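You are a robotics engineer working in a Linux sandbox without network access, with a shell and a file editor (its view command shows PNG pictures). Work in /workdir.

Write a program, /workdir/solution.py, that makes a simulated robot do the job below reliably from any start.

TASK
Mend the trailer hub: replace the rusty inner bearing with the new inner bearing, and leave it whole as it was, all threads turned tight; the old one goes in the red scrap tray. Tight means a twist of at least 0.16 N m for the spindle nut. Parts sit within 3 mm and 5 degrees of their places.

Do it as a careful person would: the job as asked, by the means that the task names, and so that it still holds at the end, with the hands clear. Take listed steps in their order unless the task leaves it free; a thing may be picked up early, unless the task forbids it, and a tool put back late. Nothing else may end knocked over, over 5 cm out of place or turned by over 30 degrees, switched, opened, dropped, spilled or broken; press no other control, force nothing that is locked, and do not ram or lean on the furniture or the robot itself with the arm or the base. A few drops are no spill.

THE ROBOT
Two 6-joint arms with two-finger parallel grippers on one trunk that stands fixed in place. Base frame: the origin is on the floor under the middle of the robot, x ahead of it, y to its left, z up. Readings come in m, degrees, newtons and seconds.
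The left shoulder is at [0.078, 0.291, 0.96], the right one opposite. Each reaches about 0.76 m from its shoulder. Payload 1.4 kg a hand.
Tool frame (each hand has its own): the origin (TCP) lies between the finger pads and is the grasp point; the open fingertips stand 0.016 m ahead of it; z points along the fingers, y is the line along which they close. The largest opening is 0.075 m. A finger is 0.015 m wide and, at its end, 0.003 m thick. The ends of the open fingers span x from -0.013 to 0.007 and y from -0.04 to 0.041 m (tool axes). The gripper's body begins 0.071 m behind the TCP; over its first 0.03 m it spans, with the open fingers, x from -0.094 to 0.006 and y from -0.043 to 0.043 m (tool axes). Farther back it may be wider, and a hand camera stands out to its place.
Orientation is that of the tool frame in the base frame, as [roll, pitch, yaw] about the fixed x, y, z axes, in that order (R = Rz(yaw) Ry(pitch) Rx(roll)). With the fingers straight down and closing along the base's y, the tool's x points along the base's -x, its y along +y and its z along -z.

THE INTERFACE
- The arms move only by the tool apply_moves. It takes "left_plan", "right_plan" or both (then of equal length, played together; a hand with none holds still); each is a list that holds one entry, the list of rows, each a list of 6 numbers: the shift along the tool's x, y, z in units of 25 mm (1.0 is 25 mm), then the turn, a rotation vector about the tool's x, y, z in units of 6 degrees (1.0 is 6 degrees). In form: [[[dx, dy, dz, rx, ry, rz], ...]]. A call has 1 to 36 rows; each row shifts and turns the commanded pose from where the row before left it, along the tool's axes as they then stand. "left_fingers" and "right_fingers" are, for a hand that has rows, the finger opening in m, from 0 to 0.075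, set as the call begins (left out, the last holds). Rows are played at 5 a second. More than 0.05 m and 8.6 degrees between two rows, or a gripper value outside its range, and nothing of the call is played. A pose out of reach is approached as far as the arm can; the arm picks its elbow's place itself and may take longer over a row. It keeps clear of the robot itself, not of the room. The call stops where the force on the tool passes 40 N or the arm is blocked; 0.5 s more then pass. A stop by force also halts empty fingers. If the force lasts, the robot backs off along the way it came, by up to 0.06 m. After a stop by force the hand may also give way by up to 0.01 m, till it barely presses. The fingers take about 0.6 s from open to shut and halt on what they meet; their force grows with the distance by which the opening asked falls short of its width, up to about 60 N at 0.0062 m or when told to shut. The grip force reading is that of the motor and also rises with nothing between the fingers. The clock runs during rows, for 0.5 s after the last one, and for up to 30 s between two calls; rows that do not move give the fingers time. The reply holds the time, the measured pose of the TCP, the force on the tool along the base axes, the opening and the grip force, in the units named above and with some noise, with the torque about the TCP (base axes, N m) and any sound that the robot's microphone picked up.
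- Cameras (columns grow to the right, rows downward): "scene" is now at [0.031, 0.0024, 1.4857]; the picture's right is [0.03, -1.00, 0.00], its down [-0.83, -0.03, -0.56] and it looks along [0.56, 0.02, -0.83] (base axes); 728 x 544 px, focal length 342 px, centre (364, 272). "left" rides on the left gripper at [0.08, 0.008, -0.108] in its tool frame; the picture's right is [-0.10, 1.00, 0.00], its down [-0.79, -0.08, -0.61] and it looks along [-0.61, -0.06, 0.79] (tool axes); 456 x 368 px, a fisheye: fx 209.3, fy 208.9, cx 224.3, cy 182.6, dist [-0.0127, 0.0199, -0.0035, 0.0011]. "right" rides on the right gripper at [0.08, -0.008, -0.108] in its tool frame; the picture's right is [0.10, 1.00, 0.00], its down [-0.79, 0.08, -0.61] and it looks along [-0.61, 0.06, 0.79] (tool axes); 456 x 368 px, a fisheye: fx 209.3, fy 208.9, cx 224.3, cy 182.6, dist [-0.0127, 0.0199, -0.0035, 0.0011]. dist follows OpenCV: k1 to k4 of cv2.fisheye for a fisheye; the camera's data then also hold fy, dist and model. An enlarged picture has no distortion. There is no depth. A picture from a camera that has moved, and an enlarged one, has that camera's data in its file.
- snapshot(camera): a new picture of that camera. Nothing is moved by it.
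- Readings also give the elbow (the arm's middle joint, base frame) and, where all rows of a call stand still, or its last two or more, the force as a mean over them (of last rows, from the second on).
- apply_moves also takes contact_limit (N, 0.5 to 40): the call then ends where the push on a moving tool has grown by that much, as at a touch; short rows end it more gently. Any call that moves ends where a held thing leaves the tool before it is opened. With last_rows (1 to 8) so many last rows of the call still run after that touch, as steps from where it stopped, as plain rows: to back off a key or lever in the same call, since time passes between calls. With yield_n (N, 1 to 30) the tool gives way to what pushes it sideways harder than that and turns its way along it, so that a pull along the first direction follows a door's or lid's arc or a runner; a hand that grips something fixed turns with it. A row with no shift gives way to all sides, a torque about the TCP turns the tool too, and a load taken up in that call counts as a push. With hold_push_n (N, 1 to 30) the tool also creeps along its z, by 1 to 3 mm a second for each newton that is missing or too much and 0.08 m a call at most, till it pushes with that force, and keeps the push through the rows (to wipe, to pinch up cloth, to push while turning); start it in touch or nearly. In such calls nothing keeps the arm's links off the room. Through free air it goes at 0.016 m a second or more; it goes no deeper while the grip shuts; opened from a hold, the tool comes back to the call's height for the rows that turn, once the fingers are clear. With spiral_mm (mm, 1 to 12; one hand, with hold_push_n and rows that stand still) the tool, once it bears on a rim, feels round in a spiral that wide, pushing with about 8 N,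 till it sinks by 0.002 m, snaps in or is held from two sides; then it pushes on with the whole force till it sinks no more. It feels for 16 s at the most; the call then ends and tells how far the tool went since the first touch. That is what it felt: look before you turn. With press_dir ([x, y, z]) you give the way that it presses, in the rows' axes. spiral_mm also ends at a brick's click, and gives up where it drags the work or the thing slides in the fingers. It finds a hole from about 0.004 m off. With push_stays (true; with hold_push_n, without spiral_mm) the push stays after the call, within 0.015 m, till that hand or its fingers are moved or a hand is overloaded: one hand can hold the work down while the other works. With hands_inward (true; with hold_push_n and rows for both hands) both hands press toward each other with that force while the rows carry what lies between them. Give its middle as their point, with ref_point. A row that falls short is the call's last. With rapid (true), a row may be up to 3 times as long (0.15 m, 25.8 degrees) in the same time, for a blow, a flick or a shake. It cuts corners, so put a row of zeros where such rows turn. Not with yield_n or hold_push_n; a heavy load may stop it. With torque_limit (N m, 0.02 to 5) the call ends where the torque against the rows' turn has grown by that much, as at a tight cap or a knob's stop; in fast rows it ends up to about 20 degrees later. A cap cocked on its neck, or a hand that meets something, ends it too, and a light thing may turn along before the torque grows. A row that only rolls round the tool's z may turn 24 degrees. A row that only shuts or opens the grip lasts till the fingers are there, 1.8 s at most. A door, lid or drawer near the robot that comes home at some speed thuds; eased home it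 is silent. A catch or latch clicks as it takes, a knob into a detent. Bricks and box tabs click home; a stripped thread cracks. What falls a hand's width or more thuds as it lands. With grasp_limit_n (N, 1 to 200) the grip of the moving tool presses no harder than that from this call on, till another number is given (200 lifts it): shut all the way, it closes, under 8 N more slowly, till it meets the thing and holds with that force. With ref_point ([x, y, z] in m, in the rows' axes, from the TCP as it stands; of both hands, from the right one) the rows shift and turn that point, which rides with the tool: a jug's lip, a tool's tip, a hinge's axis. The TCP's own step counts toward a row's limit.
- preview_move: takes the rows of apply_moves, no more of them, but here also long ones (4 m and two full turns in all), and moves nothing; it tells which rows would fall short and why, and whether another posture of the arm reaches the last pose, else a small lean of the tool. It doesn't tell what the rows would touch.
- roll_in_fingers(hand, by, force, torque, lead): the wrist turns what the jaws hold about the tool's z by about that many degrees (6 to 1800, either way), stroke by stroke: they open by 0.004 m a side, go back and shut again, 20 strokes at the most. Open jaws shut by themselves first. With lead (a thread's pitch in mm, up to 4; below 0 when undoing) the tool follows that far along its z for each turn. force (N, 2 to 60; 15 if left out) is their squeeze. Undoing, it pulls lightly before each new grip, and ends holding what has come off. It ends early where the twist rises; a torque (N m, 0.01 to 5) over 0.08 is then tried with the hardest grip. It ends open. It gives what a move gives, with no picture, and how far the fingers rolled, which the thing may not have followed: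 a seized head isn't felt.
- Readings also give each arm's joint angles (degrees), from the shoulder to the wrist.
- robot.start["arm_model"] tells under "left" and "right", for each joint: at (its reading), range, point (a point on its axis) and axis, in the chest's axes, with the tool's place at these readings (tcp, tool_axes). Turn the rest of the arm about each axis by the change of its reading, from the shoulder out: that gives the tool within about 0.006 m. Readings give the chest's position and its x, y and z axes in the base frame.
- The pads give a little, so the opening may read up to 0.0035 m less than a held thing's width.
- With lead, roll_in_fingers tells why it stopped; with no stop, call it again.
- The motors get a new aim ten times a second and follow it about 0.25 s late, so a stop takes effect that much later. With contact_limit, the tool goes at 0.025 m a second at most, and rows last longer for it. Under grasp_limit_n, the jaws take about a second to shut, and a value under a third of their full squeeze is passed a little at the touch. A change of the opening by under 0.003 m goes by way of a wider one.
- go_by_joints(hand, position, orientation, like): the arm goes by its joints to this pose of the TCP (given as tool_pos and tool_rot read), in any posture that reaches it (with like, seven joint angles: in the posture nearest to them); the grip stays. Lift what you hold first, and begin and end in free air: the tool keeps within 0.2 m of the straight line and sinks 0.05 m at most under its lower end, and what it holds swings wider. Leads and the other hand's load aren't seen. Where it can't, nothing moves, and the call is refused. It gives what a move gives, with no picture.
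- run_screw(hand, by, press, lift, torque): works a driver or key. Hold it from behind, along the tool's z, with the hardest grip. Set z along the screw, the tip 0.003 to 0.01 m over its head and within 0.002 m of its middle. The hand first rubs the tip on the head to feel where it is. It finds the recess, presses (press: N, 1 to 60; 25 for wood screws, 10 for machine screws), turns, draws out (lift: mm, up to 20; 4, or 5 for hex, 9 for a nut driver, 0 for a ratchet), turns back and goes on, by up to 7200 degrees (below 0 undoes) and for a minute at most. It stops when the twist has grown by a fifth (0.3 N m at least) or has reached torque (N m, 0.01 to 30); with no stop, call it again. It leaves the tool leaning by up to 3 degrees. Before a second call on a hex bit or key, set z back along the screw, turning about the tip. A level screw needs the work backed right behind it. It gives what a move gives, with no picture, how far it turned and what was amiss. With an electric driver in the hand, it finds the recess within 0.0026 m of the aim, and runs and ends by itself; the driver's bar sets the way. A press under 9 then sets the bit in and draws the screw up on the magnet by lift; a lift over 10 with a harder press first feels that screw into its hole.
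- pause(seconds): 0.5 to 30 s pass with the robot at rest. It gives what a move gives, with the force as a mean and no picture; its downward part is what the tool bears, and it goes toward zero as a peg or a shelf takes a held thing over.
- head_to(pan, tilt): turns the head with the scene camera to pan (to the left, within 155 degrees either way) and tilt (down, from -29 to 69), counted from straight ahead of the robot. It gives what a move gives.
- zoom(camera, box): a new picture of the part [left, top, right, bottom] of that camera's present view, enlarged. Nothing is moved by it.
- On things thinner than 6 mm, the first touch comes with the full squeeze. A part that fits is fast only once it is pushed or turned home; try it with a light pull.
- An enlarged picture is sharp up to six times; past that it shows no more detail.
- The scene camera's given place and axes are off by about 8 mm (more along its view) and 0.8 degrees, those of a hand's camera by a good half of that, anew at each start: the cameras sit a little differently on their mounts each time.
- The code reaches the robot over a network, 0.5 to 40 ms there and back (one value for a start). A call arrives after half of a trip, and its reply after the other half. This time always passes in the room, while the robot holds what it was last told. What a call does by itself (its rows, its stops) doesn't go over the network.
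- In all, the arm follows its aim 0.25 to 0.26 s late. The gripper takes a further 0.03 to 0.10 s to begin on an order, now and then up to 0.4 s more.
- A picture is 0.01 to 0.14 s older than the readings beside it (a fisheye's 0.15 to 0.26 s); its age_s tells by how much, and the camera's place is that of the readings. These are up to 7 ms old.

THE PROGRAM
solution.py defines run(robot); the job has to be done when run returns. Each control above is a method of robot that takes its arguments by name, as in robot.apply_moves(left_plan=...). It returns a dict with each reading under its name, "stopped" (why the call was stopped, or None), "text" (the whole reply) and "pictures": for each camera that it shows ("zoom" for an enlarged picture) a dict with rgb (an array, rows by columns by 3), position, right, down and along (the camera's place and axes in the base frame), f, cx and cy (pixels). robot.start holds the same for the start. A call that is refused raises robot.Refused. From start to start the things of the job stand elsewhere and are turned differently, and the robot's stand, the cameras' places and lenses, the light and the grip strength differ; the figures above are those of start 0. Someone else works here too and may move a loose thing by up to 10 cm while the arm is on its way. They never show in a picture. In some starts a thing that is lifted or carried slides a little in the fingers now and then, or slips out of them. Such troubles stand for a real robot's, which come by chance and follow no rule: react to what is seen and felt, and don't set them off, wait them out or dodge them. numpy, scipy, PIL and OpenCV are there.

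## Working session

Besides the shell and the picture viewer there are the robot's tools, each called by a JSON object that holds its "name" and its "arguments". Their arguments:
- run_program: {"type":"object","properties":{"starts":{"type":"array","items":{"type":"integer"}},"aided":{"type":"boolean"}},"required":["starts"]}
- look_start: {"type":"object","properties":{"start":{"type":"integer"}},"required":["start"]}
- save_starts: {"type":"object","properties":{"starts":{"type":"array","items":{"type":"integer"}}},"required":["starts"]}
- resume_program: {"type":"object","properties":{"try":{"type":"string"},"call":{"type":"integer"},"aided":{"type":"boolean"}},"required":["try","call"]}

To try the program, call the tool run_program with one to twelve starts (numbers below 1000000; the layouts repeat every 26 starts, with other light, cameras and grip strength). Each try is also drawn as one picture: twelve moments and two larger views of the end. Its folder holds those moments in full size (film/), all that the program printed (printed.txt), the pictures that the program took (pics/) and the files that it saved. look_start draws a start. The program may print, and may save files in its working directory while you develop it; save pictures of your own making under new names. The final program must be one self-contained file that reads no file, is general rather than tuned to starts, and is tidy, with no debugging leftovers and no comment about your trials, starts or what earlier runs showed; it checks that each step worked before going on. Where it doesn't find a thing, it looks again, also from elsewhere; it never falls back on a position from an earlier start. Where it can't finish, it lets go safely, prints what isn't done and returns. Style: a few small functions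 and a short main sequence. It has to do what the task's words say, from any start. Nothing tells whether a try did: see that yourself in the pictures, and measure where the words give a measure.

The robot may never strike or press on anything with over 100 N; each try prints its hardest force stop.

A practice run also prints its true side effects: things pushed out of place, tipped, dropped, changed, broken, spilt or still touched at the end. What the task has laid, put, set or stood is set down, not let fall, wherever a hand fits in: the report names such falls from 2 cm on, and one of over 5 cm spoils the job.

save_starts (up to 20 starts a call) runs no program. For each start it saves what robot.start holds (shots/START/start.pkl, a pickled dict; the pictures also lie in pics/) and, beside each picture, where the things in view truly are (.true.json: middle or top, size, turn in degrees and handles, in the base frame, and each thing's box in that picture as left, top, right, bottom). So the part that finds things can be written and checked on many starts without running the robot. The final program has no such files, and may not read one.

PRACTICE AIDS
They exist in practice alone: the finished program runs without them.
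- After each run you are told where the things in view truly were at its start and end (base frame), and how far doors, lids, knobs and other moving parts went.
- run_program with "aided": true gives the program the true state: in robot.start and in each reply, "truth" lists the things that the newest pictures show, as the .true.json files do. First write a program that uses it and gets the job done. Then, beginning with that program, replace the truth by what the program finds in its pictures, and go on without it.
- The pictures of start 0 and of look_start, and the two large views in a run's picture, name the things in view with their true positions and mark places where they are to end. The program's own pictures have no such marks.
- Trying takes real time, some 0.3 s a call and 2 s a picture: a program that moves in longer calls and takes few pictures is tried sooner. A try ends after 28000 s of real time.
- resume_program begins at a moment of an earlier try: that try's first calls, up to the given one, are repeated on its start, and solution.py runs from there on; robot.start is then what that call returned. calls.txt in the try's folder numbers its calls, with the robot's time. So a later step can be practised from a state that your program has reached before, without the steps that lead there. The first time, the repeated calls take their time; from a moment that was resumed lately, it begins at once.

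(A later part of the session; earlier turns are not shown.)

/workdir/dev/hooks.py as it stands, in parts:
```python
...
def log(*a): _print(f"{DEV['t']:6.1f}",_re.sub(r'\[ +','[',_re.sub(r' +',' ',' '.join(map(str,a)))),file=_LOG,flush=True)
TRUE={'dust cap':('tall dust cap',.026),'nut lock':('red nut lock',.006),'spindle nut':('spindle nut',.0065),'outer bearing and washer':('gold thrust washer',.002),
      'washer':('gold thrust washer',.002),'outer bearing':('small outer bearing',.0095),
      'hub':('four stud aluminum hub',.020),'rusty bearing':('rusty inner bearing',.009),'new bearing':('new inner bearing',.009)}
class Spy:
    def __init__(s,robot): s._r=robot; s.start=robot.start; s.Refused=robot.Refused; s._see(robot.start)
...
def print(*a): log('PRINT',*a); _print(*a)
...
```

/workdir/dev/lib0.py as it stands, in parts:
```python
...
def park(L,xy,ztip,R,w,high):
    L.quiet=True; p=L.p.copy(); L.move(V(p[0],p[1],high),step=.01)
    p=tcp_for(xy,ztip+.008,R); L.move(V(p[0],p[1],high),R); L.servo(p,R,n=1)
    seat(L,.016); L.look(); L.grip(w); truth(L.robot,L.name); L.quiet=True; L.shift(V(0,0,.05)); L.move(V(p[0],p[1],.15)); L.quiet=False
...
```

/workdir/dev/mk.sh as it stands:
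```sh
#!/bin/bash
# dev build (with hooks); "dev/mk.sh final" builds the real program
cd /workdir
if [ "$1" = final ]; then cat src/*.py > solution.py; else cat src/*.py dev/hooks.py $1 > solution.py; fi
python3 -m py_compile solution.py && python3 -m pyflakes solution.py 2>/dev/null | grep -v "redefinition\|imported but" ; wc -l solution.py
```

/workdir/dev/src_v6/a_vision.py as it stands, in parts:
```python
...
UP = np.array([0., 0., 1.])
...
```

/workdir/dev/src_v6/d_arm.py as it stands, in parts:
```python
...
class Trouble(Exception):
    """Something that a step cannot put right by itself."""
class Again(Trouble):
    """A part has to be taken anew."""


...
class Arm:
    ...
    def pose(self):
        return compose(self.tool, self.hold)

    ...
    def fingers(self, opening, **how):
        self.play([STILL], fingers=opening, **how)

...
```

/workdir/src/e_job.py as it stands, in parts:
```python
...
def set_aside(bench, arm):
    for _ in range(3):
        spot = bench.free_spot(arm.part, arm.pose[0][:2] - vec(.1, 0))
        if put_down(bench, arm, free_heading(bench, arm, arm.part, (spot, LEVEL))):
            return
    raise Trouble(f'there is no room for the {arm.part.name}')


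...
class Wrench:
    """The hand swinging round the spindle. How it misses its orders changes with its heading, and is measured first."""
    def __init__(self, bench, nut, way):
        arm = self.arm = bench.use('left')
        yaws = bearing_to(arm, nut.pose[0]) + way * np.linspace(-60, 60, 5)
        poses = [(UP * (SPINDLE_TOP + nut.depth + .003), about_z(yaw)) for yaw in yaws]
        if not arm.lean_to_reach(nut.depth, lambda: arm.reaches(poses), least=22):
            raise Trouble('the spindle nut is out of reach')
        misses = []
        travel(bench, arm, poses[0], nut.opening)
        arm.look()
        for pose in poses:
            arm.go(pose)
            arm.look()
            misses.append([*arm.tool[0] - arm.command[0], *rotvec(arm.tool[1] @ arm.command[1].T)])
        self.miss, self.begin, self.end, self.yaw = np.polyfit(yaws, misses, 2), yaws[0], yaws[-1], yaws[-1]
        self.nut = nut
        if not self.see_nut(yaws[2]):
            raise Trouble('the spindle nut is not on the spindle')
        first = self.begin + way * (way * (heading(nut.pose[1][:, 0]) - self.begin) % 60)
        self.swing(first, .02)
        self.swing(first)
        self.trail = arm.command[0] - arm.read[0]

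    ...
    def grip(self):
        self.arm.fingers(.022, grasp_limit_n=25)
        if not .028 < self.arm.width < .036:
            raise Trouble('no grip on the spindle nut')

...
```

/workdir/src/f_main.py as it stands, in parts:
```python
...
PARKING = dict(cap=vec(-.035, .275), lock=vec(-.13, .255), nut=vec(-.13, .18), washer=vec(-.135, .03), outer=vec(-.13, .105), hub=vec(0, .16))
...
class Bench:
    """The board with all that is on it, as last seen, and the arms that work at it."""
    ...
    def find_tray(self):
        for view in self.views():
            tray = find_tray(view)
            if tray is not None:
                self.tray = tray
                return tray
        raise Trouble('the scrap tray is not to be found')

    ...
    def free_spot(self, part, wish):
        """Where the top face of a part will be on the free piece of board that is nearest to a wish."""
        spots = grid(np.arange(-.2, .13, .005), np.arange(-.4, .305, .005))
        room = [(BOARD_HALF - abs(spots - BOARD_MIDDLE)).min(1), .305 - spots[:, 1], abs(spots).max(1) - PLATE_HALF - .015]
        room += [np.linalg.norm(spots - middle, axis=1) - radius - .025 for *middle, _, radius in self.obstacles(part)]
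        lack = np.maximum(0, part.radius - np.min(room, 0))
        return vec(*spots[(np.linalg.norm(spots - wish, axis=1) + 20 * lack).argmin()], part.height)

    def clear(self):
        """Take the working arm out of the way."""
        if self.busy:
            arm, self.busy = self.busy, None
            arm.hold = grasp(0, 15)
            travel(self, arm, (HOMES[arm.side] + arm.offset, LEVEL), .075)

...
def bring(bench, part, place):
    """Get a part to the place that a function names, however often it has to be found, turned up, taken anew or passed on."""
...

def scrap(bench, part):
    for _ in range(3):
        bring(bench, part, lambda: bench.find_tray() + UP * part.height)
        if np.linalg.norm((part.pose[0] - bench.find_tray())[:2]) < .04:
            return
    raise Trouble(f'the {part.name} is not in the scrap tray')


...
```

```bash
cd /workdir; cat src/a_vision.py src/b_locate.py; cat dev/hooks.py dev/tb.sh
```

```text
"""Replace the inner bearing of the trailer hub.

Places are in the job frame: its origin is on the spindle's axis at the top of the board, its axes
run along the board's edges (x away from the robot, y to the left, z up). A pose is (position, rotation).
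"""
from contextlib import suppress
from functools import partial
from itertools import product

import cv2
import numpy as np
from scipy.spatial.transform import Rotation

UP = np.array([0., 0., 1.])
LEVEL = np.eye(3)


# ---------------------------------------------------------------- geometry

def vec(*values):
    return np.array(values, float)


def rot(turn):
    return Rotation.from_rotvec(turn).as_matrix()


def rotvec(R):
    return Rotation.from_matrix(R).as_rotvec()


def about_z(degrees):
    return rot(UP * np.radians(degrees))


def about_y(degrees):
    return rot(vec(0, np.radians(degrees), 0))


def heading(direction):
    return np.degrees(np.arctan2(direction[1], direction[0]))


def angle(a, b):
    return np.degrees(np.arccos(np.clip(a @ b / np.linalg.norm(a) / np.linalg.norm(b), -1, 1)))


def tilt(pose):
    return angle(pose[1][:, 2], UP)


def wrap(degrees, period):
    return (degrees + period / 2) % period - period / 2


def compose(a, b):
    return a[0] + a[1] @ b[0], a[1] @ b[1]


def inverse(pose):
    return -pose[0] @ pose[1], pose[1].T


def nudged(pose, change):
    return pose[0] + change[:3], rot(change[3:]) @ pose[1]


def grid(*axes):
    return np.stack(np.meshgrid(*axes, indexing='ij'), -1).reshape(-1, len(axes))


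def span(reach, step):
    n = int(np.ceil(reach / step))
    return step * np.arange(-n, n + 1)


def ring(radius, z, middle=(0, 0), n=60):
    """Edge elements (pairs of close points) of a level circle."""
    a = np.linspace(0, 2 * np.pi, n, endpoint=False)[:, None] + [0, .01]
    return np.stack([middle[0] + radius * np.cos(a), middle[1] + radius * np.sin(a), z + 0 * a], -1)


def line(a, b, n):
    """Edge elements of a straight edge."""
    t = (np.arange(n)[:, None] + [.5, .51]) / n
    return a + t[..., None] * (b - a)


# ---------------------------------------------------------------- pictures

class View:
    """A picture with its camera's pose."""

    def __init__(self, data, pose, zoom=None):
        self.data, self.pose, self.zoom, self.fields = data, pose, zoom, {}
        logs = np.log(data['rgb'].astype(np.float32) + 6)
        self.colour = np.dstack([logs[..., 0] - logs[..., 1], logs[..., 2] - logs[..., 1], logs[..., 1]])

    def close_up(self, point, radius):
        """A new, enlarged picture of what lies within radius of a point."""
        half = np.clip(radius / self.pixel_size(point), 38, 150)
        middle = np.clip(self.pixels(point), half, vec(*self.colour.shape[1::-1]) - half)
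        return View(self.zoom(box=[int(v) for v in (*(middle - half), *(middle + half))])['pictures']['zoom'], self.pose)

    def pixels(self, points, pose=None):
        position, axes = pose or self.pose
        x, y, z = np.moveaxis((points - position) @ axes, -1, 0)
        d = self.data
        if d.get('model') == 'fisheye':
            r = np.maximum(np.hypot(x, y), 1e-9)
            a = np.arctan2(r, z)
            scale = a * np.polyval([*d['dist'][::-1], 1], a * a) / r
        else:
            scale = 1 / np.maximum(z, 1e-3)
        return np.stack([d['cx'] + d['f'] * scale * x, d['cy'] + d.get('fy', d['f']) * scale * y], -1)

    def rays(self, pixels):
        """Lines of sight through pixels of an undistorted picture."""
        flat = (pixels - vec(self.data['cx'], self.data['cy'])) / self.data['f']
        return np.c_[flat, np.ones(len(flat))] @ self.pose[1].T

    def on_level(self, pixels, z):
        rays = self.rays(pixels)
        return self.pose[0] + rays * (z - self.pose[0][2]) / rays[:, 2:]

    def pixel_size(self, point):
        return np.linalg.norm(point - self.pose[0]) / self.data['f']

    def edges(self, elements):
        """Pixel and unit normal of each edge element."""
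        ends = self.pixels(elements)
        along = ends[..., 1, :] - ends[..., 0, :]
        along /= np.linalg.norm(along, axis=-1, keepdims=True) + 1e-12
        return ends[..., 0, :], along[..., ::-1] * [1, -1]

    def contrast(self):
        return cv2.GaussianBlur(self.colour, (0, 0), 1.1) * np.float32([1.5, 1.5, 1])

    def edge_field(self, blur):
        """Direction of the picture's edges as doubled-angle vectors, nearly unit long on any clear edge."""
        if not self.fields:
            gx, gy = (cv2.Sobel(self.contrast(), -1, *order) / 8 for order in ((1, 0), (0, 1)))
            xx, yy, xy = (gx * gx).sum(2), (gy * gy).sum(2), (gx * gy).sum(2)
            self.fields[0] = np.dstack([xx - yy, 2 * xy]) / (cv2.dilate(xx + yy, np.ones((3, 3))) + .025 ** 2)[..., None]
        if blur not in self.fields:
            self.fields[blur] = cv2.GaussianBlur(self.fields[0], (0, 0), blur)
        return self.fields[blur]

    def match(self, elements, blur=0, weights=None):
        """How well the picture shows these edges, from about 0 to 1."""
        at, n = self.edges(elements)
        field = sample(self.edge_field(blur), at)
        return np.average(field[..., 0] * (n[..., 0] ** 2 - n[..., 1] ** 2) + field[..., 1] * 2 * n[..., 0] * n[..., 1], -1, weights)


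def snapshot(robot, camera):
    data = robot.snapshot(camera=camera)['pictures'][camera]
    return View(data, camera_pose(data), partial(robot.zoom, camera=camera))


def camera_pose(data):
    return vec(*data['position']), Rotation.from_matrix(np.array([data['right'], data['down'], data['along']]).T).as_matrix()


def sample(image, pixels):
    flat = (pixels.reshape(-1, 1, 2) - .5).astype(np.float32)
    parts = [cv2.remap(image, flat[i:i + 30000], None, cv2.INTER_LINEAR) for i in range(0, len(flat), 30000)]
    return np.concatenate(parts).reshape(pixels.shape[:-1] + image.shape[2:])


def peak_offsets(strength, rank, offsets):
    """Per row, the offset at which rank is greatest, refined on the top of strength."""
    rows, best = np.arange(len(rank)), np.clip(rank.argmax(1), 1, len(offsets) - 2)
    a, b, c = (strength[rows, best + k] for k in (-1, 0, 1))
    return offsets[best] + (offsets[1] - offsets[0]) * np.clip((a - c) / np.minimum(2 * (a - 2 * b + c), -1e-9), -1, 1)


def adjust(misses, change, spread, reach):
    """The small change that makes misses(change), in pixels, least; outliers fade and spread is the prior."""
    for i in range(6):
        miss = misses(change)
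        slope = np.array([(misses(change + 1e-5 * e) - miss) / 1e-5 for e in np.eye(len(change))])
        weight = 1 / (1 + (miss / max(.4, reach / 3 / (1 + i))) ** 2)
        change = change - np.linalg.solve((slope * weight) @ slope.T + np.diag(1 / spread ** 2),
                                          (slope * weight) @ miss + change / spread ** 2)
    return change


def fit(view, elements, pose, spread, reaches=(4, 2)):
    """Refine the pose of a thing with these edges; spread tells how far off it may be along and about its own axes."""
    def moved(by):
        return compose(pose, (by[:3], rot(by[3:])))

    change = np.zeros(6)
    for reach in reaches:
        at, n = view.edges(placed(elements, moved(change)))
        offsets = span(reach + 1, .5)
        across = sample(view.contrast(), at[:, None] + offsets[:, None] * n[:, None])
        strength = np.linalg.norm(across[:, 2:] - across[:, :-2], axis=2)
        tops = np.pad((strength[:, 1:-1] >= strength[:, 2:]) & (strength[:, 1:-1] > strength[:, :-2]), [(0, 0), (1, 1)])
        rank = tops * (strength > .012) * np.sqrt(strength) / (1 + (offsets[1:-1] / reach) ** 2)
        found = (at + peak_offsets(strength, rank, offsets[1:-1])[:, None] * n)[rank.max(1) > 0]
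        points, n = elements[rank.max(1) > 0, 0], n[rank.max(1) > 0]
        change = adjust(lambda c: ((view.pixels(placed(points, moved(c))) - found) * n).sum(1), change, spread, reach)
    return moved(change)


def placed(points, pose):
    return pose[0] + points @ pose[1].T


# ---------------------------------------------------------------- where the camera is

WOOD, BLUE, GREEN, WHITE, RED = range(5)
PLATE_HALF, PLATE_TOP = .075, .0145
BOARD_MIDDLE, BOARD_HALF, TABLE = vec(-.035, 0), vec(.165, .4), -.009
BENCH_HEIGHT, TRAY_FLOOR, TRAY_RIM = .75, .004, .025
# Middle, half sizes, foot, top, fillet, colour inside and outside, spacing of the probes.
LANDMARKS = [(vec(0, 0), vec(PLATE_HALF, PLATE_HALF), 0, PLATE_TOP, .0022, BLUE, WOOD, .003),
             (vec(-.0643, 0), vec(.0069, .0352), PLATE_TOP, PLATE_TOP, 0, WHITE, BLUE, .002),
             (BOARD_MIDDLE, BOARD_HALF, TABLE, 0, .0015, WOOD, GREEN, .008)]


def colour_classes(view):
    """Masks of the job's colours, judged against the wood so that light and colour cast drop out."""
    colour = cv2.GaussianBlur(view.colour, (0, 0), .6)
    red, blue, light = np.moveaxis(colour, -1, 0)
    woody = (red > .02) & (red < .4) & (blue < -.2) & (light > 4.1)
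    red, blue, light = np.moveaxis(colour - (np.median(colour[woody], 0) if woody.any() else 0), -1, 0)
    return np.dstack([(abs(red) < .13) & (abs(blue) < .2) & (light > -1),
                      (red < -.35) & (blue > .65),
                      (red < -.28) & (blue < .5) & (light > -1.4),
                      (red > -.3) & (red < 0) & (blue > .15) & (light > -.2),
                      (red > .55) & (blue > -.1)]).astype(np.float32)


def outline(middle, half, foot, top, fillet, step, eye):
    """Edge elements round a rounded slab as seen from eye, and which of them lie on its foot."""
    elements, low = [], []
    for turn in (0, 90, 180, 270):
        out, along = about_z(turn)[:, 0], about_z(turn)[:, 1]
        reach, length = half @ abs(out[:2]), half @ abs(along[:2]) - fillet - step / 2
        centre = vec(*middle, 0) + out * (reach - fillet)
        facing = (eye - centre) @ out > fillet and foot < top
        centre[2] = foot + fillet if facing else top - fillet
        bulge = np.cross(along, centre - eye)
        centre += fillet * bulge / np.linalg.norm(bulge) * np.sign(bulge @ out)
        elements.append(line(centre - along * length, centre + along * length, int(2 * length / step)))
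        low += [facing] * len(elements[-1])
    return np.vstack(elements), np.array(low)


def landmark_points(view, classes, reach):
    """Points of the landmarks' outlines, with the pixels at which the picture shows them and their normals."""
    image = cv2.GaussianBlur(view.data['rgb'].astype(np.float32), (0, 0), .6)
    offsets, found = span(reach + 4, .5), []
    k = np.arange(8, len(offsets) - 8)
    for *slab, inner, outer, step in LANDMARKS:
        elements, low = outline(*slab, step, view.pose[0])
        at, n = view.edges(elements)
        n = -n
        probes = at[:, None] + offsets[:, None] * n[:, None]
        inside, outside, across = sample(classes[..., inner], probes), sample(classes[..., outer], probes), sample(image, probes)
        step_colour = across[:, k + 4] - across[:, k - 4]
        strength = ((across[:, k + 1] - across[:, k - 1]) * step_colour).sum(2) / (np.linalg.norm(step_colour, axis=2) + 1e-6)
        rank = strength * (sum(inside[:, k - j] for j in range(3, 8)) > 3) * (sum(outside[:, k + j] for j in range(3, 8)) > 3)
        sight = elements[:, 0] - view.pose[0]
        good = (rank.max(1) > 4) & (sight @ view.pose[1][:, 2] > .2 * np.linalg.norm(sight, axis=1))
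        trust = np.where(low & (inner == BLUE), .2, 1)[:, None]
        pixels = at + peak_offsets(strength, rank, offsets[k])[:, None] * n
        found.append((elements[good, 0], pixels[good], (n * trust)[good]))
    return found


def locate(view, spread, reaches):
    """Correct the view's pose by the outlines of board, blue plate and label; returns how many points fit."""
    classes, guess, change = colour_classes(view), view.pose, np.zeros(6)
    for reach in reaches:
        points, pixels, normals = (np.vstack(column) for column in zip(*landmark_points(view, classes, reach)))

        def misses(c):
            return ((view.pixels(points, nudged(guess, c)) - pixels) * normals).sum(1)

        change = adjust(misses, change, spread, reach)
        view.pose = nudged(guess, change)
    return (abs(misses(change)) < .7).sum()


def from_above(view, xs, ys, z):
    """The picture's colour classes laid out on a level grid."""
    return sample(colour_classes(view), view.pixels(grid(xs, ys, [z]))).reshape(len(xs), len(ys), -1)


def find_board(view):
    """Where the job frame's origin roughly is, in the frame that the view's pose is given in."""
    step = .005
    xs, ys = np.arange(.05, 1, step), np.arange(-.7, .9, step)
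    spots = grid(span(.24, step), span(.44, step)).reshape(len(span(.24, step)), -1, 2)
    board = (abs(spots - BOARD_MIDDLE) < BOARD_HALF).all(2)
    plate = (abs(spots) < PLATE_HALF).all(2)
    pattern = np.dstack([1. * board - plate - ~board, 4. * plate, 1. * ~board - board]).astype(np.float32)
    score = cv2.matchTemplate(from_above(view, xs, ys, BENCH_HEIGHT)[..., :3].copy(), pattern, cv2.TM_CCORR)
    i, j = np.unravel_index(score.argmax(), score.shape)
    return vec(xs[i + len(spots) // 2], ys[j + spots.shape[1] // 2], BENCH_HEIGHT)


def find_tray(view):
    """The middle of the scrap tray, or None unless about all of it shows."""
    step = .002
    xs, ys = np.arange(-.32, .25, step), np.arange(-.55, .5, step)
    red = (from_above(view, xs, ys, TRAY_RIM / 2)[..., RED] > .5).astype(np.uint8)
    contours = cv2.findContours(cv2.morphologyEx(red, cv2.MORPH_CLOSE, np.ones((3, 3))), cv2.RETR_EXTERNAL, cv2.CHAIN_APPROX_NONE)[0]
    if not contours:
        return None
    (j, i), size, _ = cv2.minAreaRect(max(contours, key=cv2.contourArea))
    if min(size) * step < .09 or max(size) * step < .12:
        return None
    return vec(xs[0] + i * step, ys[0] + j * step, TRAY_FLOOR)


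# ======================= dev hooks
import pickle, time as _time
np.set_printoptions(precision=1, suppress=True, linewidth=220)
_LOG=open('log.txt','a'); REC=[]; DEV=dict(t=0,truth={},c=None,n=0)
_print=print
import re as _re
def log(*a): _print(f"{DEV['t']:6.1f}",_re.sub(r'\[ +','[',_re.sub(r' +',' ',' '.join(map(str,a)))),file=_LOG,flush=True)
TRUE={'dust cap':('tall dust cap',.026),'nut lock':('red nut lock',.006),'spindle nut':('spindle nut',.0065),'outer bearing and washer':('gold thrust washer',.002),
      'washer':('gold thrust washer',.002),'outer bearing':('small outer bearing',.0095),
      'hub':('four stud aluminum hub',.020),'rusty bearing':('rusty inner bearing',.009),'new bearing':('new inner bearing',.009)}
class Spy:
    def __init__(s,robot): s._r=robot; s.start=robot.start; s.Refused=robot.Refused; s._see(robot.start)
    def _see(s,r):
        DEV['t']=r.get('t',DEV['t'])
        for t in [t for t in r.get('truth') or [] if 'centre' in t]:
            o=DEV['truth'].get(t['name']); ref=DEV.setdefault('ref',{}); cur=DEV.get('cur')
            if t['name']==cur or t['name'] not in ref: ref[t['name']]=vec(*t['centre'])
            elif np.linalg.norm(ref[t['name']]-t['centre'])>.008 and t['name']!='scrap top' and not('nut' in t['name'] and abs(ref[t['name']]-t['centre'])[:2].max()<.003):
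                log('NOTE moved',t['name'],(t['centre']-ref[t['name']])*1000,'during',cur); ref[t['name']]=vec(*t['centre'])
            DEV['truth'][t['name']]=t
            if t['name']=='spindle stand': DEV['c']=vec(*t['centre'][:2],.749)
    def __getattr__(s,k):
        f=getattr(s._r,k)
        def g(**kw):
            r=f(**kw); DEV['n']+=1; s._see(r)
            if r.get('heard'): log('   HEARD',r['heard'])
            if r.get('stopped'): log('   STOP',r['stopped'][:60])
            odd={q:v for q,v in r.items() if q not in s.start and q not in('heard','truth') and 'joints allow' not in q and 'mean f' not in q and 'stopped in row' not in q and 'stops so far' not in q}
            if odd and k=='apply_moves': log('   ODD',k,str(odd)[:300])
            if k=='preview_move' : DEV['prev']=DEV.get('prev',0)+1
            return r
        return g
def truep(name):
    n,dz=TRUE.get(name,(None,0)); t=DEV['truth'].get(n)
    return None if t is None or DEV['c'] is None else (vec(*t['centre'])-DEV['c']+UP*dz,t['yaw'],t['tilt'])
def ps(pose): return f"{pose[0]*1000} y{heading(pose[1][:,0]):.0f} t{pose[1][:2,2]*57.3}"
_play=Arm.play
def play(s,rows,fingers=None,**kw):
    try: return _play(s,rows,fingers,**kw)
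    finally:
        r=s.reply; h=s.side
        log(f"#{DEV['n']} {h[0]} {len(rows)}r",ps(s.pose),'lag',(s.read[0]-s.command[0])*1000,'F',vec(*r[h+'_wrist_force']),'Tz',r[h+'_wrist_torque'][2],'w',s.width,r[h+'_grasp_force'],kw or '')
Arm.play=play
_look=Arm.look
def look(s,*a,**k):
    p0=s.tool; ok=_look(s,*a,**k); p1=s.tool
    DEV['look']=f"look {'' if ok else 'FAILED'} {(p1[0]-p0[0])*1000} {np.degrees(rotvec(p1[1]@p0[1].T))}"
    if not ok or k: log('     ',DEV['look'])
    return ok
Arm.look=look
_seek=seek
def seek(view,part,pose,*a,**k):
    t0=_time.time(); out=_seek(view,part,pose,*a,**k); t=truep(part.name)
    if not DEV.get('quiet') or out[1]>.4: log('      see',part.name[:5],'%.2f'%out[1],ps(out[0]),'' if t is None else f"| err {(out[0][0]-t[0])*1000} y{t[1]:.0f} t{t[2]}",'|',DEV.pop('look',''))
    if len(REC)<500: REC.append(dict(n=DEV['n'],data=view.data,cam=view.pose,part=part.name,guess=pose,args=a,kw=k,out=out,true=t))
    return out
def save(): pickle.dump(REC,open('rec.pkl','wb'))
def state(name,*things): pickle.dump(things,open(name+'.pkl','wb'))

_choose=choose_grasp
def choose_grasp(bench,arm,part,goal):
    DEV['prev']=0; DEV['cur']=TRUE[part.name][0]; out=_choose(bench,arm,part,goal)
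    log('=== CARRY',part.name,ps(part.pose),'->',out and ps(out),'lean %.0f'%angle(arm.hold[1][:,2],-UP),'previews',DEV['prev'],'call',DEV['n'])
    state('state_%04d'%DEV['n'],{k:p.pose for k,p in bench.parts.items()},bench.tray,{k:(a.eye,a.offset,a.skew) for k,a in bench.arms.items()})
    return out
_turn=choose_turn
def choose_turn(bench,arm,part):
    DEV['prev']=0; DEV['cur']=TRUE[part.name][0]; before=part.pose; out=_turn(bench,arm,part)
    log('=== TURN',arm.side,part.name,ps(before),'tilt %.0f'%tilt(before),'pick',ps(part.pose),'yY %.0f'%heading(part.pose[1][:,1]),'->',out and (ps(out),'tilt %.0f'%tilt(out),'yY %.0f'%heading(out[1][:,1])),'previews',DEV['prev'],'call',DEV['n'])
    return out
def print(*a): log('PRINT',*a); _print(*a)
_feel=feel
def feel(arm):
    h=arm.hold; ok=_feel(arm); d=(arm.hold[0]-h[0])*1000; a=np.degrees(rotvec(arm.hold[1]@h[1].T))
    if not ok or abs(d).max()>2.5 or abs(a).max()>3: log('NOTE feel',ok,arm.part.name,d,a,'w',arm.width)
    return ok
_find=Bench.find
def find(s,part):
    DEV['quiet']=1
    try: _find(s,part)
    finally:
        DEV['quiet']=0; t=truep(part.name)
        log('NOTE find',part.name,ps(part.pose),'true',t and (t[0]*1000,t[1],t[2]))
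Bench.find=find
_swing=Wrench.swing
def swing(s,*a,**k):
    out=_swing(s,*a,**k)
    return out
Wrench.swing=swing
_run=run
def run(robot):
    try: _run(Spy(robot))
    finally: save()
#!/bin/bash
for r in /workdir/runs/$1*; do echo "-- $(basename $r)"; grep -E "TURN|PRINT|HEARD|ODD|look FAILED .0. 0. 0.. .0. 0. 0..$|STOP|NOTE" $r/log.txt | grep -vE "see |slipped|HEARD (pop|snap)|find new|END|test over|feel True|torque grew" | sed -E 's/array//g; s/ previews.*call/ #/; s/ t\[[^]]*\]//g; s/pick \[[^]]*\]/pick/; s/\.[0-9]([] ,])/\1/g; s/NOTE //; s/(dust|nut|spindle) (cap|lock|nut)/\2/; s/[(),'"'"']//g' | cut -c1-${2:-150} | head -${3:-24}; done
```

```bash
cd /workdir; dev/mk.sh
```

```text
1426 solution.py
```

{"name": "run_program", "arguments": {"starts": [137,142,143,144,152,130], "aided": true}}

```text
start 137: the program ran to its end; ended at 739 s after 829 calls; force stops 0; side effects: none; picture: runs/046_start137/film.png
truly, at the start (base frame, m): new inner bearing middle [0.607, 0.044, 0.758], turned 90.0 degrees; four stud aluminum hub middle [0.54, 0.165, 0.805], turned -90.0 degrees; tall dust cap middle [0.54, 0.165, 0.843], turned -90.0 degrees; scrap top [0.435, -0.125, 0.753], turned -90.0 degrees; red scrap tray middle [0.435, -0.125, 0.761], turned -90.0 degrees
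truly, at the end (base frame, m): four stud aluminum hub middle [0.539, 0.165, 0.805], turned -89.0 degrees; tall dust cap middle [0.539, 0.165, 0.843], turned -89.0 degrees; rusty inner bearing middle [0.434, -0.125, 0.762], turned -123.0 degrees; scrap top [0.435, -0.125, 0.753], turned -90.0 degrees; red scrap tray middle [0.435, -0.125, 0.761], turned -90.0 degrees
the outer bearing is not where it should be

start 142: the program ran to its end; ended at 694 s after 798 calls; force stops 0; side effects: none; picture: runs/046_start142/film.png
truly, at the start (base frame, m): new inner bearing middle [0.511, 0.049, 0.758], turned -101.0 degrees; four stud aluminum hub middle [0.54, 0.165, 0.805], turned -90.0 degrees; tall dust cap middle [0.54, 0.165, 0.843], turned -90.0 degrees; scrap top [0.435, -0.125, 0.753], turned -90.0 degrees; red scrap tray middle [0.435, -0.125, 0.761], turned -90.0 degrees; hub job board middle [0.505, 0.165, 0.748], turned -90.0 degrees; spindle stand middle [0.54, 0.165, 0.805], turned -90.0 degrees
truly, at the end (base frame, m): four stud aluminum hub middle [0.54, 0.166, 0.805], turned -88.0 degrees; tall dust cap middle [0.54, 0.166, 0.843], turned -89.0 degrees; rusty inner bearing middle [0.435, -0.124, 0.762], turned -123.0 degrees; scrap top [0.435, -0.125, 0.753], turned -90.0 degrees; red scrap tray middle [0.435, -0.125, 0.761], turned -90.0 degrees
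truly, parts that move: window handle turns from 0 (shut) to 90 (open) degrees: 0 at the start, 0 to 0 on the way, 0 at the end

start 143: the program ran to its end; ended at 690 s after 796 calls; force stops 0; side effects: none; picture: runs/046_start143/film.png
truly, at the start (base frame, m): new inner bearing middle [0.58, 0.045, 0.758], turned 7.0 degrees; four stud aluminum hub middle [0.49, 0.165, 0.805], turned -90.0 degrees; tall dust cap middle [0.49, 0.165, 0.843], turned -90.0 degrees; scrap top [0.385, -0.125, 0.753], turned -90.0 degrees; red scrap tray middle [0.385, -0.125, 0.761], turned -90.0 degrees
truly, at the end (base frame, m): four stud aluminum hub middle [0.49, 0.165, 0.805], turned -90.0 degrees; tall dust cap middle [0.49, 0.165, 0.843], turned -90.0 degrees; rusty inner bearing middle [0.386, -0.125, 0.762], turned -126.0 degrees; scrap top [0.385, -0.125, 0.753], turned -90.0 degrees; red scrap tray middle [0.385, -0.125, 0.761], turned -90.0 degrees; hub job board middle [0.455, 0.165, 0.748], turned -90.0 degrees

start 144: the program ran to its end; ended at 720 s after 822 calls; force stops 0; side effects: none; picture: runs/046_start144/film.png
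truly, at the start (base frame, m): new inner bearing middle [0.542, 0.035, 0.758], turned -29.0 degrees; four stud aluminum hub middle [0.54, 0.165, 0.805], turned -90.0 degrees; tall dust cap middle [0.54, 0.165, 0.843], turned -90.0 degrees; scrap top [0.435, -0.125, 0.753], turned -90.0 degrees; red scrap tray middle [0.435, -0.125, 0.761], turned -90.0 degrees; hub job board middle [0.505, 0.165, 0.748], turned -90.0 degrees; spindle stand middle [0.54, 0.165, 0.805], turned -90.0 degrees
truly, at the end (base frame, m): four stud aluminum hub middle [0.541, 0.165, 0.805], turned -90.0 degrees; tall dust cap middle [0.541, 0.165, 0.843], turned -90.0 degrees; rusty inner bearing middle [0.437, -0.125, 0.762], turned -125.0 degrees; scrap top [0.435, -0.125, 0.753], turned -90.0 degrees; red scrap tray middle [0.435, -0.125, 0.761], turned -90.0 degrees

start 152: the program ran to its end; ended at 743 s after 834 calls; force stops 0; side effects: none; picture: runs/046_start152/film.png
truly, at the start (base frame, m): new inner bearing middle [0.516, 0.03, 0.758], turned 159.0 degrees; four stud aluminum hub middle [0.54, 0.165, 0.805], turned -90.0 degrees; tall dust cap middle [0.54, 0.165, 0.843], turned -90.0 degrees; scrap top [0.435, -0.125, 0.753], turned -90.0 degrees; red scrap tray middle [0.435, -0.125, 0.761], turned -90.0 degrees; hub job board middle [0.505, 0.165, 0.748], turned -90.0 degrees; spindle stand middle [0.54, 0.165, 0.805], turned -90.0 degrees
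truly, at the end (base frame, m): four stud aluminum hub middle [0.539, 0.165, 0.805], turned -90.0 degrees; tall dust cap middle [0.539, 0.165, 0.843], turned -90.0 degrees; rusty inner bearing middle [0.435, -0.126, 0.762], turned -124.0 degrees; scrap top [0.435, -0.125, 0.753], turned -90.0 degrees; red scrap tray middle [0.435, -0.125, 0.761], turned -90.0 degrees
the hub slipped from the fingers

start 130: the program ran to its end; ended at 689 s after 831 calls; force stops 0; side effects: none; picture: runs/046_start130/film.png
truly, at the start (base frame, m): new inner bearing middle [0.492, -0.052, 0.758], turned 95.0 degrees; four stud aluminum hub middle [0.54, 0.115, 0.805], turned -90.0 degrees; tall dust cap middle [0.54, 0.115, 0.843], turned -90.0 degrees; scrap top [0.435, -0.175, 0.753], turned -90.0 degrees; red scrap tray middle [0.435, -0.175, 0.761], turned -90.0 degrees; hub job board middle [0.505, 0.115, 0.748], turned -90.0 degrees; spindle stand middle [0.54, 0.115, 0.805], turned -90.0 degrees
truly, at the end (base frame, m): four stud aluminum hub middle [0.54, 0.115, 0.805], turned -90.0 degrees; tall dust cap middle [0.54, 0.115, 0.843], turned -91.0 degrees; rusty inner bearing middle [0.438, -0.176, 0.762], turned -122.0 degrees; scrap top [0.435, -0.175, 0.753], turned -90.0 degrees; red scrap tray middle [0.435, -0.175, 0.761], turned -90.0 degrees
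```

```bash
cd /workdir; dev/tb.sh 046; for r in runs/046_*; do grep "CARRY new" $r/log.txt | cut -c1-170; done; grep -n -B12 -A14 "PRINT" runs/046_start137/log.txt | cut -c1-200
```

```text
-- 046_start130
-- 046_start137
 424 PRINT the outer bearing is not where it should be
 431 find outer bearing [-49 145 15] y0 true [-49.  144.  18] -76 0
-- 046_start142
-- 046_start143
-- 046_start144
-- 046_start152
 398  STOP stopped in row 8 left hand: the held thing left the tool; 
 405 find hub [-16 144 55] y2 true [-13. 145. 53.] -89 0
 354.1 === CARRY new bearing [-51.6 -167. 20.2] y-41 t[0. 0.] -> [0. 0. 50.] y-22 t[0. 0.] lean 20 previews 3 call 420
 354.6 === CARRY new bearing [62.6 -121.1 22.8] y-26 t[0. 0.] -> [0. 0. 50.] y-16 t[0. 0.] lean 32 previews 7 call 396
 354.9 === CARRY new bearing [-31.7 -116.2 19.2] y-51 t[0. 0.] -> [0. 0. 50.] y-17 t[0. 0.] lean 17 previews 2 call 393
 353.1 === CARRY new bearing [87. -120.2 21.7] y-28 t[0. 0.] -> [0. 0. 50.] y-19 t[0. 0.] lean 26 previews 5 call 396
 355.2 === CARRY new bearing [-1.6 -129.9 20.9] y-29 t[0. 0.] -> [0. 0. 50.] y-15 t[0. 0.] lean 23 previews 4 call 383
 355.2 === CARRY new bearing [-27.3 -135. 20.2] y-32 t[0. 0.] -> [0. 0. 50.] y-16 t[0. 0.] lean 17 previews 2 call 373
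357- 417.1 #498 l 1r [-1.9 -0.3 89.4] y0 t[-0.4 0.1] lag [-4.8 1.1 -1.7] F [1.7 -1.7 -4.8] Tz 0.01 w 0.0547 55.5 
358- 417.8 #499 l 1r [-1.9 -0.6 83.8] y0 t[-0.5 0.1] lag [-4.8 0.8 -1.3] F [2.6 0.4 -5. ] Tz -0.02 w 0.0547 55.5 
359- 418.5 #500 l 1r [-1. 0.2 77.9] y0 t[-0.6 0.1] lag [-3.9 1.6 -1.2] F [-0.2 -0.3 -4.7] Tz 0.0 w 0.0547 55.8 
360- 419.2 #501 l 1r [-1.4 -0.5 75.9] y0 t[-0.6 0. ] lag [-4.3 0.9 0.4] F [-2.2 1.4 -0.2] Tz 0.0 w 0.0547 55.3 
361- 419.2  see hub 0.37 [-0.5 -0.1 76.9] y-0 t[-0.6 0.2] | err [1.5 -0.1 0.9] y-89 t1 | look [0.6 0.4 1.2] [-0.3 -0.1 -0.1]
362- 420.3 #504 l 1r [-0.3 0.4 77.1] y-0 t[-0.7 0.3] lag [-4.1 1.4 -1.3] F [-1.9 1.4 -3.7] Tz 0.01 w 0.0547 55.8 
363- 421.2 #505 l 1r [1.2 -0.3 78.4] y-0 t[-0.9 0.3] lag [-2.6 0.7 -0. ] F [1.3 0.4 -0.4] Tz -0.03 w 0.0726 0.0 
364- 421.2  see hub 0.40 [0. -0.2 76.8] y-0 t[0.2 -0. ] | err [1. -0.2 0.8] y-89 t0 | look [-0.4 -0.2 -0.2] [-0. 0. 0.]
365- 421.2 === CARRY outer bearing [-130.1 103.1 18. ] y-4 t[-0.1 0.1] -> [0. 0. 86.] y-16 t[0. 0.] lean 17 previews 2 call 509
366- 422.5 #510 l 2r [2. -0.7 129.7] y1 t[-2.1 0.1] lag [1. 0.7 0.7] F [-4.1 1.2 -1. ] Tz 0.02 w 0.0726 0.1 
367- 424.6 #511 l 8r [-131.7 100.8 37.5] y-4 t[-0.2 -0.2] lag [-0.7 -1.5 3.1] F [1.3 0.4 -1. ] Tz 0.0 w 0.0585 0.0 
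368- 424.6  see outer 0.09 [-121.3 107.7 33.2] y-4 t[0.6 -0.1] | err [-72.3 -36.3 14.7] y-76 t0 | look [0.4 -1.7 0.9] [-0.3 -0.3 0.1]
369: 424.6 PRINT the outer bearing is not where it should be
370- 426.7 #514 l 3r [-130.4 99.8 69.4] y-4 t[-0.5 0.2] lag [0.2 -0.7 3.5] F [1.9 0.3 -1.6] Tz 0.04 w 0.0585 0.0 
371- 427.4 #515 l 1r [-130.8 99.7 81.5] y-4 t[-2.5 0.3] lag [-0.3 -0.8 1.9] F [0.5 0.1 -2.1] Tz 0.01 w 0.0585 0.1 
372- 430.1 #516 l 11r [-279.3 307. 250.7] y-0 t[0.2 0.3] lag [1.5 -0. 0.9] F [-0.7 -1.1 -1.4] Tz 0.02 w 0.0745 0.0 
373- 431.1 NOTE find outer bearing [-49.1 145.6 15.8] y0 t[0. 0.] true (array([-49. , 144. , 18.5]), -76.0, 0)
374- 431.1 === CARRY outer bearing [-49.1 145.6 15.8] y3 t[0. 0.] -> [0. 0. 86.] y-15 t[0. 0.] lean 17 previews 2 call 538
375- 461.4 #539 l 1r [-278.7 307. 258.2] y-0 t[2.1 0.3] lag [1.7 -0. 1. ] F [0.1 0.4 -0.6] Tz 0.02 w 0.0745 0.1 
376- 464.3 #540 l 12r [-51.3 145.2 34.1] y2 t[0. 0.1] lag [-0.4 -0.5 2.3] F [-1.2 -0.1 0.2] Tz -0.02 w 0.0585 0.1 
377- 464.3  see outer 0.72 [-48.1 143.8 18.5] y3 t[-0. 0.1] | err [0.9 -0.2 -0. ] y-76 t0 | look [0.6 -1.9 0.3] [-0.4 -0.1 -0.2]
378- 466.0 #543 l 2r [-48.3 143.4 28.1] y2 t[0.2 0.1] lag [-0.5 -0.8 2.4] F [-1.5 -0.6 0.2] Tz -0.02 w 0.0585 0.0 
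379- 466.0  see outer 0.72 [-48.1 143.8 18.5] y3 t[0. 0.1] | err [0.9 -0.2 0. ] y-76 t0 | look [-0.2 0.9 -0.1] [-0. -0. 0.1]
380- 466.9 #546 l 1r [-47.5 144. 24. ] y3 t[-0.2 -0.3] lag [0.1 -0.6 2.9] F [0.2 0.6 0.8] Tz -0.04 w 0.0585 0.0 
381- 467.6 #547 l 1r [-47.4 143.7 18.3] y3 t[-0.1 -0.3] lag [0.2 -0.9 2.2] F [-1.1 0.1 0.8] Tz 0.0 w 0.0585 0.1 
382- 467.6  see outer 0.72 [-48.2 143.8 18.9] y3 t[-0. 0.1] | err [0.8 -0.2 0.4] y-76 t0 | look [0.2 0.4 0.2] [-0. -0. 0.1]
383- 469.2 #550 l 1r [-46.4 144.6 18.2] y3 t[-0.1 -0.1] lag [1. -0.4 1.9] F [-0.6 -0.2 1.7] Tz 0.01 w 0.0399 56.2 {'grasp_limit_n': 55}
```

```bash
cd /workdir; rm -rf dev/src_v7; cp -r src dev/src_v7
python3 - <<'EOF'
import re
p='src/f_main.py'; s=open(p).read()
i=s.index('def scrap(bench, part):')
s=s[:i]+'''def park(bench, part, wish):
    bring(bench, part, lambda: bench.free_spot(part, wish))


def mount(bench, part):
    bring(bench, part, lambda: UP * part.seat)


def scrap(bench, part):
    for _ in range(3):
        bring(bench, part, lambda: bench.find_tray() + UP * part.height)
        if np.linalg.norm((part.pose[0] - bench.find_tray())[:2]) < .04:
            return
    raise Trouble(f'the {part.name} is not in the scrap tray')


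def screw(bench, nut, work):
    """Unscrew or tighten the nut, beginning anew if the hand is stopped or misses it."""
    for _ in range(3):
        try:
            return work(bench, nut)
        except Again as trouble:
            print(trouble)
            bench.busy.fingers(nut.opening)
    raise Trouble(f'the {nut.name} cannot be turned')


def steps(bench):
    """The job, step by step: what is to be done, and how."""
    parts = bench.parts
    yield 'find the tray and the new bearing', bench.begin
    for name, wish in PARKING.items():
        if name == 'nut':
            yield 'unscrew the spindle nut', partial(screw, bench, parts[name], unscrew)
        yield f'take off the {parts[name].name}', partial(park, bench, parts[name], wish)
    yield 'scrap the rusty bearing', partial(scrap, bench, parts['old'])
    for name in ('new', *reversed(PARKING)):
        yield f'put on the {parts[name].name}', partial(mount, bench, parts[name])
        if name == 'nut':
            yield 'tighten the spindle nut', partial(screw, bench, parts[name], tighten)
    yield 'take the hand away', bench.clear


def give_up(bench):
    """Set down what is held, let go and take the hand away."""
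    arm, failures = bench.busy, (Trouble, bench.robot.Refused)
    with suppress(*failures):
        if arm.part:
            set_aside(bench, arm)
    with suppress(*failures):
        arm.part = None
        arm.fingers(min(.075, arm.width + .015))
        bench.clear()


def run(robot):
    bench = Bench(robot)
    undone = dict(steps(bench))
    try:
        for name, step in steps(bench):
            step()
            del undone[name]
    except (Trouble, robot.Refused) as trouble:
        print(f'Stopped: {trouble}. Not done:', ', '.join(undone))
        if bench.busy:
            give_up(bench)
'''
open(p,'w').write(s)
p='src/e_job.py'; s=open(p).read()
s=s.replace("raise Trouble('the spindle nut is not on the spindle')","raise Again('the spindle nut is not to be seen on the spindle')")
s=s.replace("raise Trouble('no grip on the spindle nut')","raise Again('no grip on the spindle nut')")
open(p,'w').write(s)
p='src/d_arm.py'; s=open(p).read()
s=s.replace('"""A part has to be taken anew."""','"""A step has to be begun anew."""')
open(p,'w').write(s)
EOF
cat dev/tumble_tail.py; echo ------; cat dev/tumble2_tail.py
```

```text
import random
RND=random.Random(); DROPPED=[]
WHICH=['dust cap','nut lock']; STOP_AT='nut'; ZONE=lambda r,part: .03<r<.1
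def drop(arm,tag):
    part=arm.part; w=arm.width; DROPPED.append(part.name); log('NOTE inject',tag,part.name,ps(arm.pose))
    arm.part=None; arm.fingers(min(.075,w+.012)); arm.part=part
    arm.fingers(w-.008)
    log('NOTE still held')
_travel=travel
def travel(bench,arm,goal,opening=None):
    if arm.part and arm.part.name in WHICH and arm.part.name not in DROPPED:
        poses = route(arm, arm.pose, goal, bench.obstacles(arm.part), arm.width, arm.part)
        pts=[between(a,b,s) for a,b in zip(poses,poses[1:]) for s in (0,.25,.5,.75)]
        ok=[i for i,p in enumerate(pts) if ZONE(np.linalg.norm(p[0][:2]),arm.part)]
        if ok:
            i=RND.choice(ok); arm.go(*poses[:i//4+1],pts[i],step=.045); drop(arm,'travel')
    _travel(bench,arm,goal,opening)
_unscrew=unscrew
def unscrew(bench,nut):
    if STOP_AT=='nut':
        bench.clear(); snapshot(bench.robot,'scene')
        log('NOTE END',[(n,truep(n)) for n in WHICH]); raise Trouble('test over')
    _unscrew(bench,nut)
------
import random
RND=random.Random(); DROPPED=[]
PLAN={n:RND.choice(['out','in']) for n in RND.sample(['spindle nut','washer','outer bearing','nut lock'],2)}
ZONE=lambda r,part: .05<r<.105
def drop(arm,tag):
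    part=arm.part; w=arm.width; DROPPED.append(part.name); log('NOTE inject',tag,part.name,ps(arm.pose))
    arm.part=None; arm.fingers(min(.075,w+.012)); arm.part=part
    arm.fingers(w-.008)
    log('NOTE still held')
_travel=travel
def travel(bench,arm,goal,opening=None):
    way='in' if on_spindle(goal) else 'out'
    if arm.part and PLAN.get(arm.part.name)==way and arm.part.name not in DROPPED:
        poses = route(arm, arm.pose, goal, bench.obstacles(arm.part), arm.width, arm.part)
        pts=[between(a,b,s) for a,b in zip(poses,poses[1:]) for s in (0,.25,.5,.75)]
        ok=[i for i,p in enumerate(pts) if ZONE(np.linalg.norm(p[0][:2]),arm.part)]
        if ok:
            i=RND.choice(ok); arm.go(*poses[:i//4+1],pts[i],step=.045); drop(arm,way)
    _travel(bench,arm,goal,opening)
```

```bash
cd /workdir; python3 - <<'EOF'
p='src/f_main.py'; s=open(p).read()
s=s.replace('''    undone = dict(steps(bench))
    try:
        for name, step in steps(bench):
            step()
            del undone[name]
''','''    undone = dict(steps(bench))
    try:
        for name in list(undone):
            undone[name]()
            del undone[name]
''')
open(p,'w').write(s)
t=open('dev/tumble_tail.py').read()
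t=t[:t.index('_unscrew=unscrew')].replace("WHICH=['dust cap','nut lock']","WHICH=['nut lock']")
t+='''
GRIPS=[0]; _grip=Wrench.grip
def grip(s):
    _grip(s); GRIPS[0]+=1
    if GRIPS[0] in (6,23): log('NOTE inject again'); raise Again('injected')
Wrench.grip=grip
'''
open('dev/screw_tail.py','w').write(t)
EOF
dev/mk.sh dev/screw_tail.py
```

```text
1472 solution.py
```

{"name": "run_program", "arguments": {"starts": [161,165,173,180], "aided": true}}

```text
start 161: the program ran to its end; ended at 787 s after 865 calls; force stops 0; side effects: none; picture: runs/047_start161/film.png
truly, at the start (base frame, m): new inner bearing middle [0.429, 0.031, 0.758], turned 49.0 degrees; four stud aluminum hub middle [0.54, 0.165, 0.805], turned -90.0 degrees; tall dust cap middle [0.54, 0.165, 0.843], turned -90.0 degrees; scrap top [0.566, -0.048, 0.753], turned 178.0 degrees; red scrap tray middle [0.566, -0.048, 0.761], turned 178.0 degrees
truly, at the end (base frame, m): four stud aluminum hub middle [0.54, 0.165, 0.805], turned -90.0 degrees; tall dust cap middle [0.54, 0.165, 0.843], turned -89.0 degrees; rusty inner bearing middle [0.569, -0.05, 0.762], turned -109.0 degrees; scrap top [0.566, -0.048, 0.753], turned 178.0 degrees
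the nut lock slipped from the fingers
injected
injected

start 165: the program ran to its end; ended at 921 s after 1089 calls; force stops 0; side effects: none; picture: runs/047_start165/film.png
truly, at the start (base frame, m): new inner bearing middle [0.552, -0.034, 0.758], turned 123.0 degrees; four stud aluminum hub middle [0.49, 0.115, 0.805], turned -90.0 degrees; tall dust cap middle [0.49, 0.115, 0.843], turned -90.0 degrees; scrap top [0.385, -0.175, 0.753], turned -90.0 degrees; red scrap tray middle [0.385, -0.175, 0.761], turned -90.0 degrees; hub job board middle [0.455, 0.115, 0.748], turned -90.0 degrees; spindle stand middle [0.49, 0.115, 0.805], turned -90.0 degrees
truly, at the end (base frame, m): four stud aluminum hub middle [0.49, 0.116, 0.805], turned -90.0 degrees; tall dust cap middle [0.49, 0.116, 0.843], turned -88.0 degrees; rusty inner bearing middle [0.387, -0.174, 0.762], turned -130.0 degrees; scrap top [0.385, -0.175, 0.753], turned -90.0 degrees; red scrap tray middle [0.385, -0.175, 0.761], turned -90.0 degrees
the nut lock slipped from the fingers
injected
the rusty bearing slipped from the fingers
injected

start 173: the program ran to its end; ended at 689 s after 784 calls; force stops 0; side effects: none; picture: runs/047_start173/film.png
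truly, at the start (base frame, m): new inner bearing middle [0.518, -0.083, 0.758], turned 131.0 degrees; four stud aluminum hub middle [0.49, 0.115, 0.805], turned -90.0 degrees; tall dust cap middle [0.49, 0.115, 0.843], turned -90.0 degrees; scrap top [0.387, -0.105, 0.753], turned 73.0 degrees; red scrap tray middle [0.387, -0.105, 0.761], turned 73.0 degrees; hub job board middle [0.455, 0.115, 0.748], turned -90.0 degrees; spindle stand middle [0.49, 0.115, 0.805], turned -90.0 degrees
truly, at the end (base frame, m): four stud aluminum hub middle [0.49, 0.115, 0.805], turned -89.0 degrees; small outer bearing middle [0.49, 0.115, 0.825], turned -91.0 degrees; gold thrust washer middle [0.49, 0.115, 0.837], turned -90.0 degrees; spindle nut middle [0.49, 0.115, 0.851], turned 37.0 degrees; red nut lock middle [0.361, 0.365, 0.755], turned 22.0 degrees; tall dust cap middle [0.451, 0.387, 0.776], turned -52.0 degrees; rusty inner bearing middle [0.389, -0.103, 0.762], turned -120.0 degrees; scrap top [0.387, -0.105, 0.753], turned 73.0 degrees; red scrap tray middle [0.387, -0.105, 0.761], turned 73.0 degrees
the nut lock slipped from the fingers
injected
injected
the spindle nut is not to be seen on the spindle
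the spindle nut is not to be seen on the spindle
Stopped: the spindle nut cannot be turned. Not done: tighten the spindle nut, put on the nut lock, put on the dust cap, take the hand away

start 180: the program ran to its end; ended at 1106 s after 1308 calls; force stops 0; side effects: none; picture: runs/047_start180/film.png
truly, at the start (base frame, m): new inner bearing middle [0.49, 0.004, 0.758], turned -109.0 degrees; four stud aluminum hub middle [0.54, 0.165, 0.805], turned -90.0 degrees; tall dust cap middle [0.54, 0.165, 0.843], turned -90.0 degrees; scrap top [0.435, -0.125, 0.753], turned -90.0 degrees; red scrap tray middle [0.435, -0.125, 0.761], turned -90.0 degrees; hub job board middle [0.505, 0.165, 0.748], turned -90.0 degrees; spindle stand middle [0.54, 0.165, 0.805], turned -90.0 degrees
truly, at the end (base frame, m): four stud aluminum hub middle [0.539, 0.165, 0.805], turned -90.0 degrees; tall dust cap middle [0.539, 0.165, 0.843], turned -90.0 degrees; rusty inner bearing middle [0.438, -0.124, 0.762], turned -124.0 degrees; scrap top [0.435, -0.125, 0.753], turned -90.0 degrees; red scrap tray middle [0.435, -0.125, 0.761], turned -90.0 degrees
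the nut lock slipped from the fingers
the fingers have no room round the nut lock
injected
the outer bearing is not where it should be
injected
```

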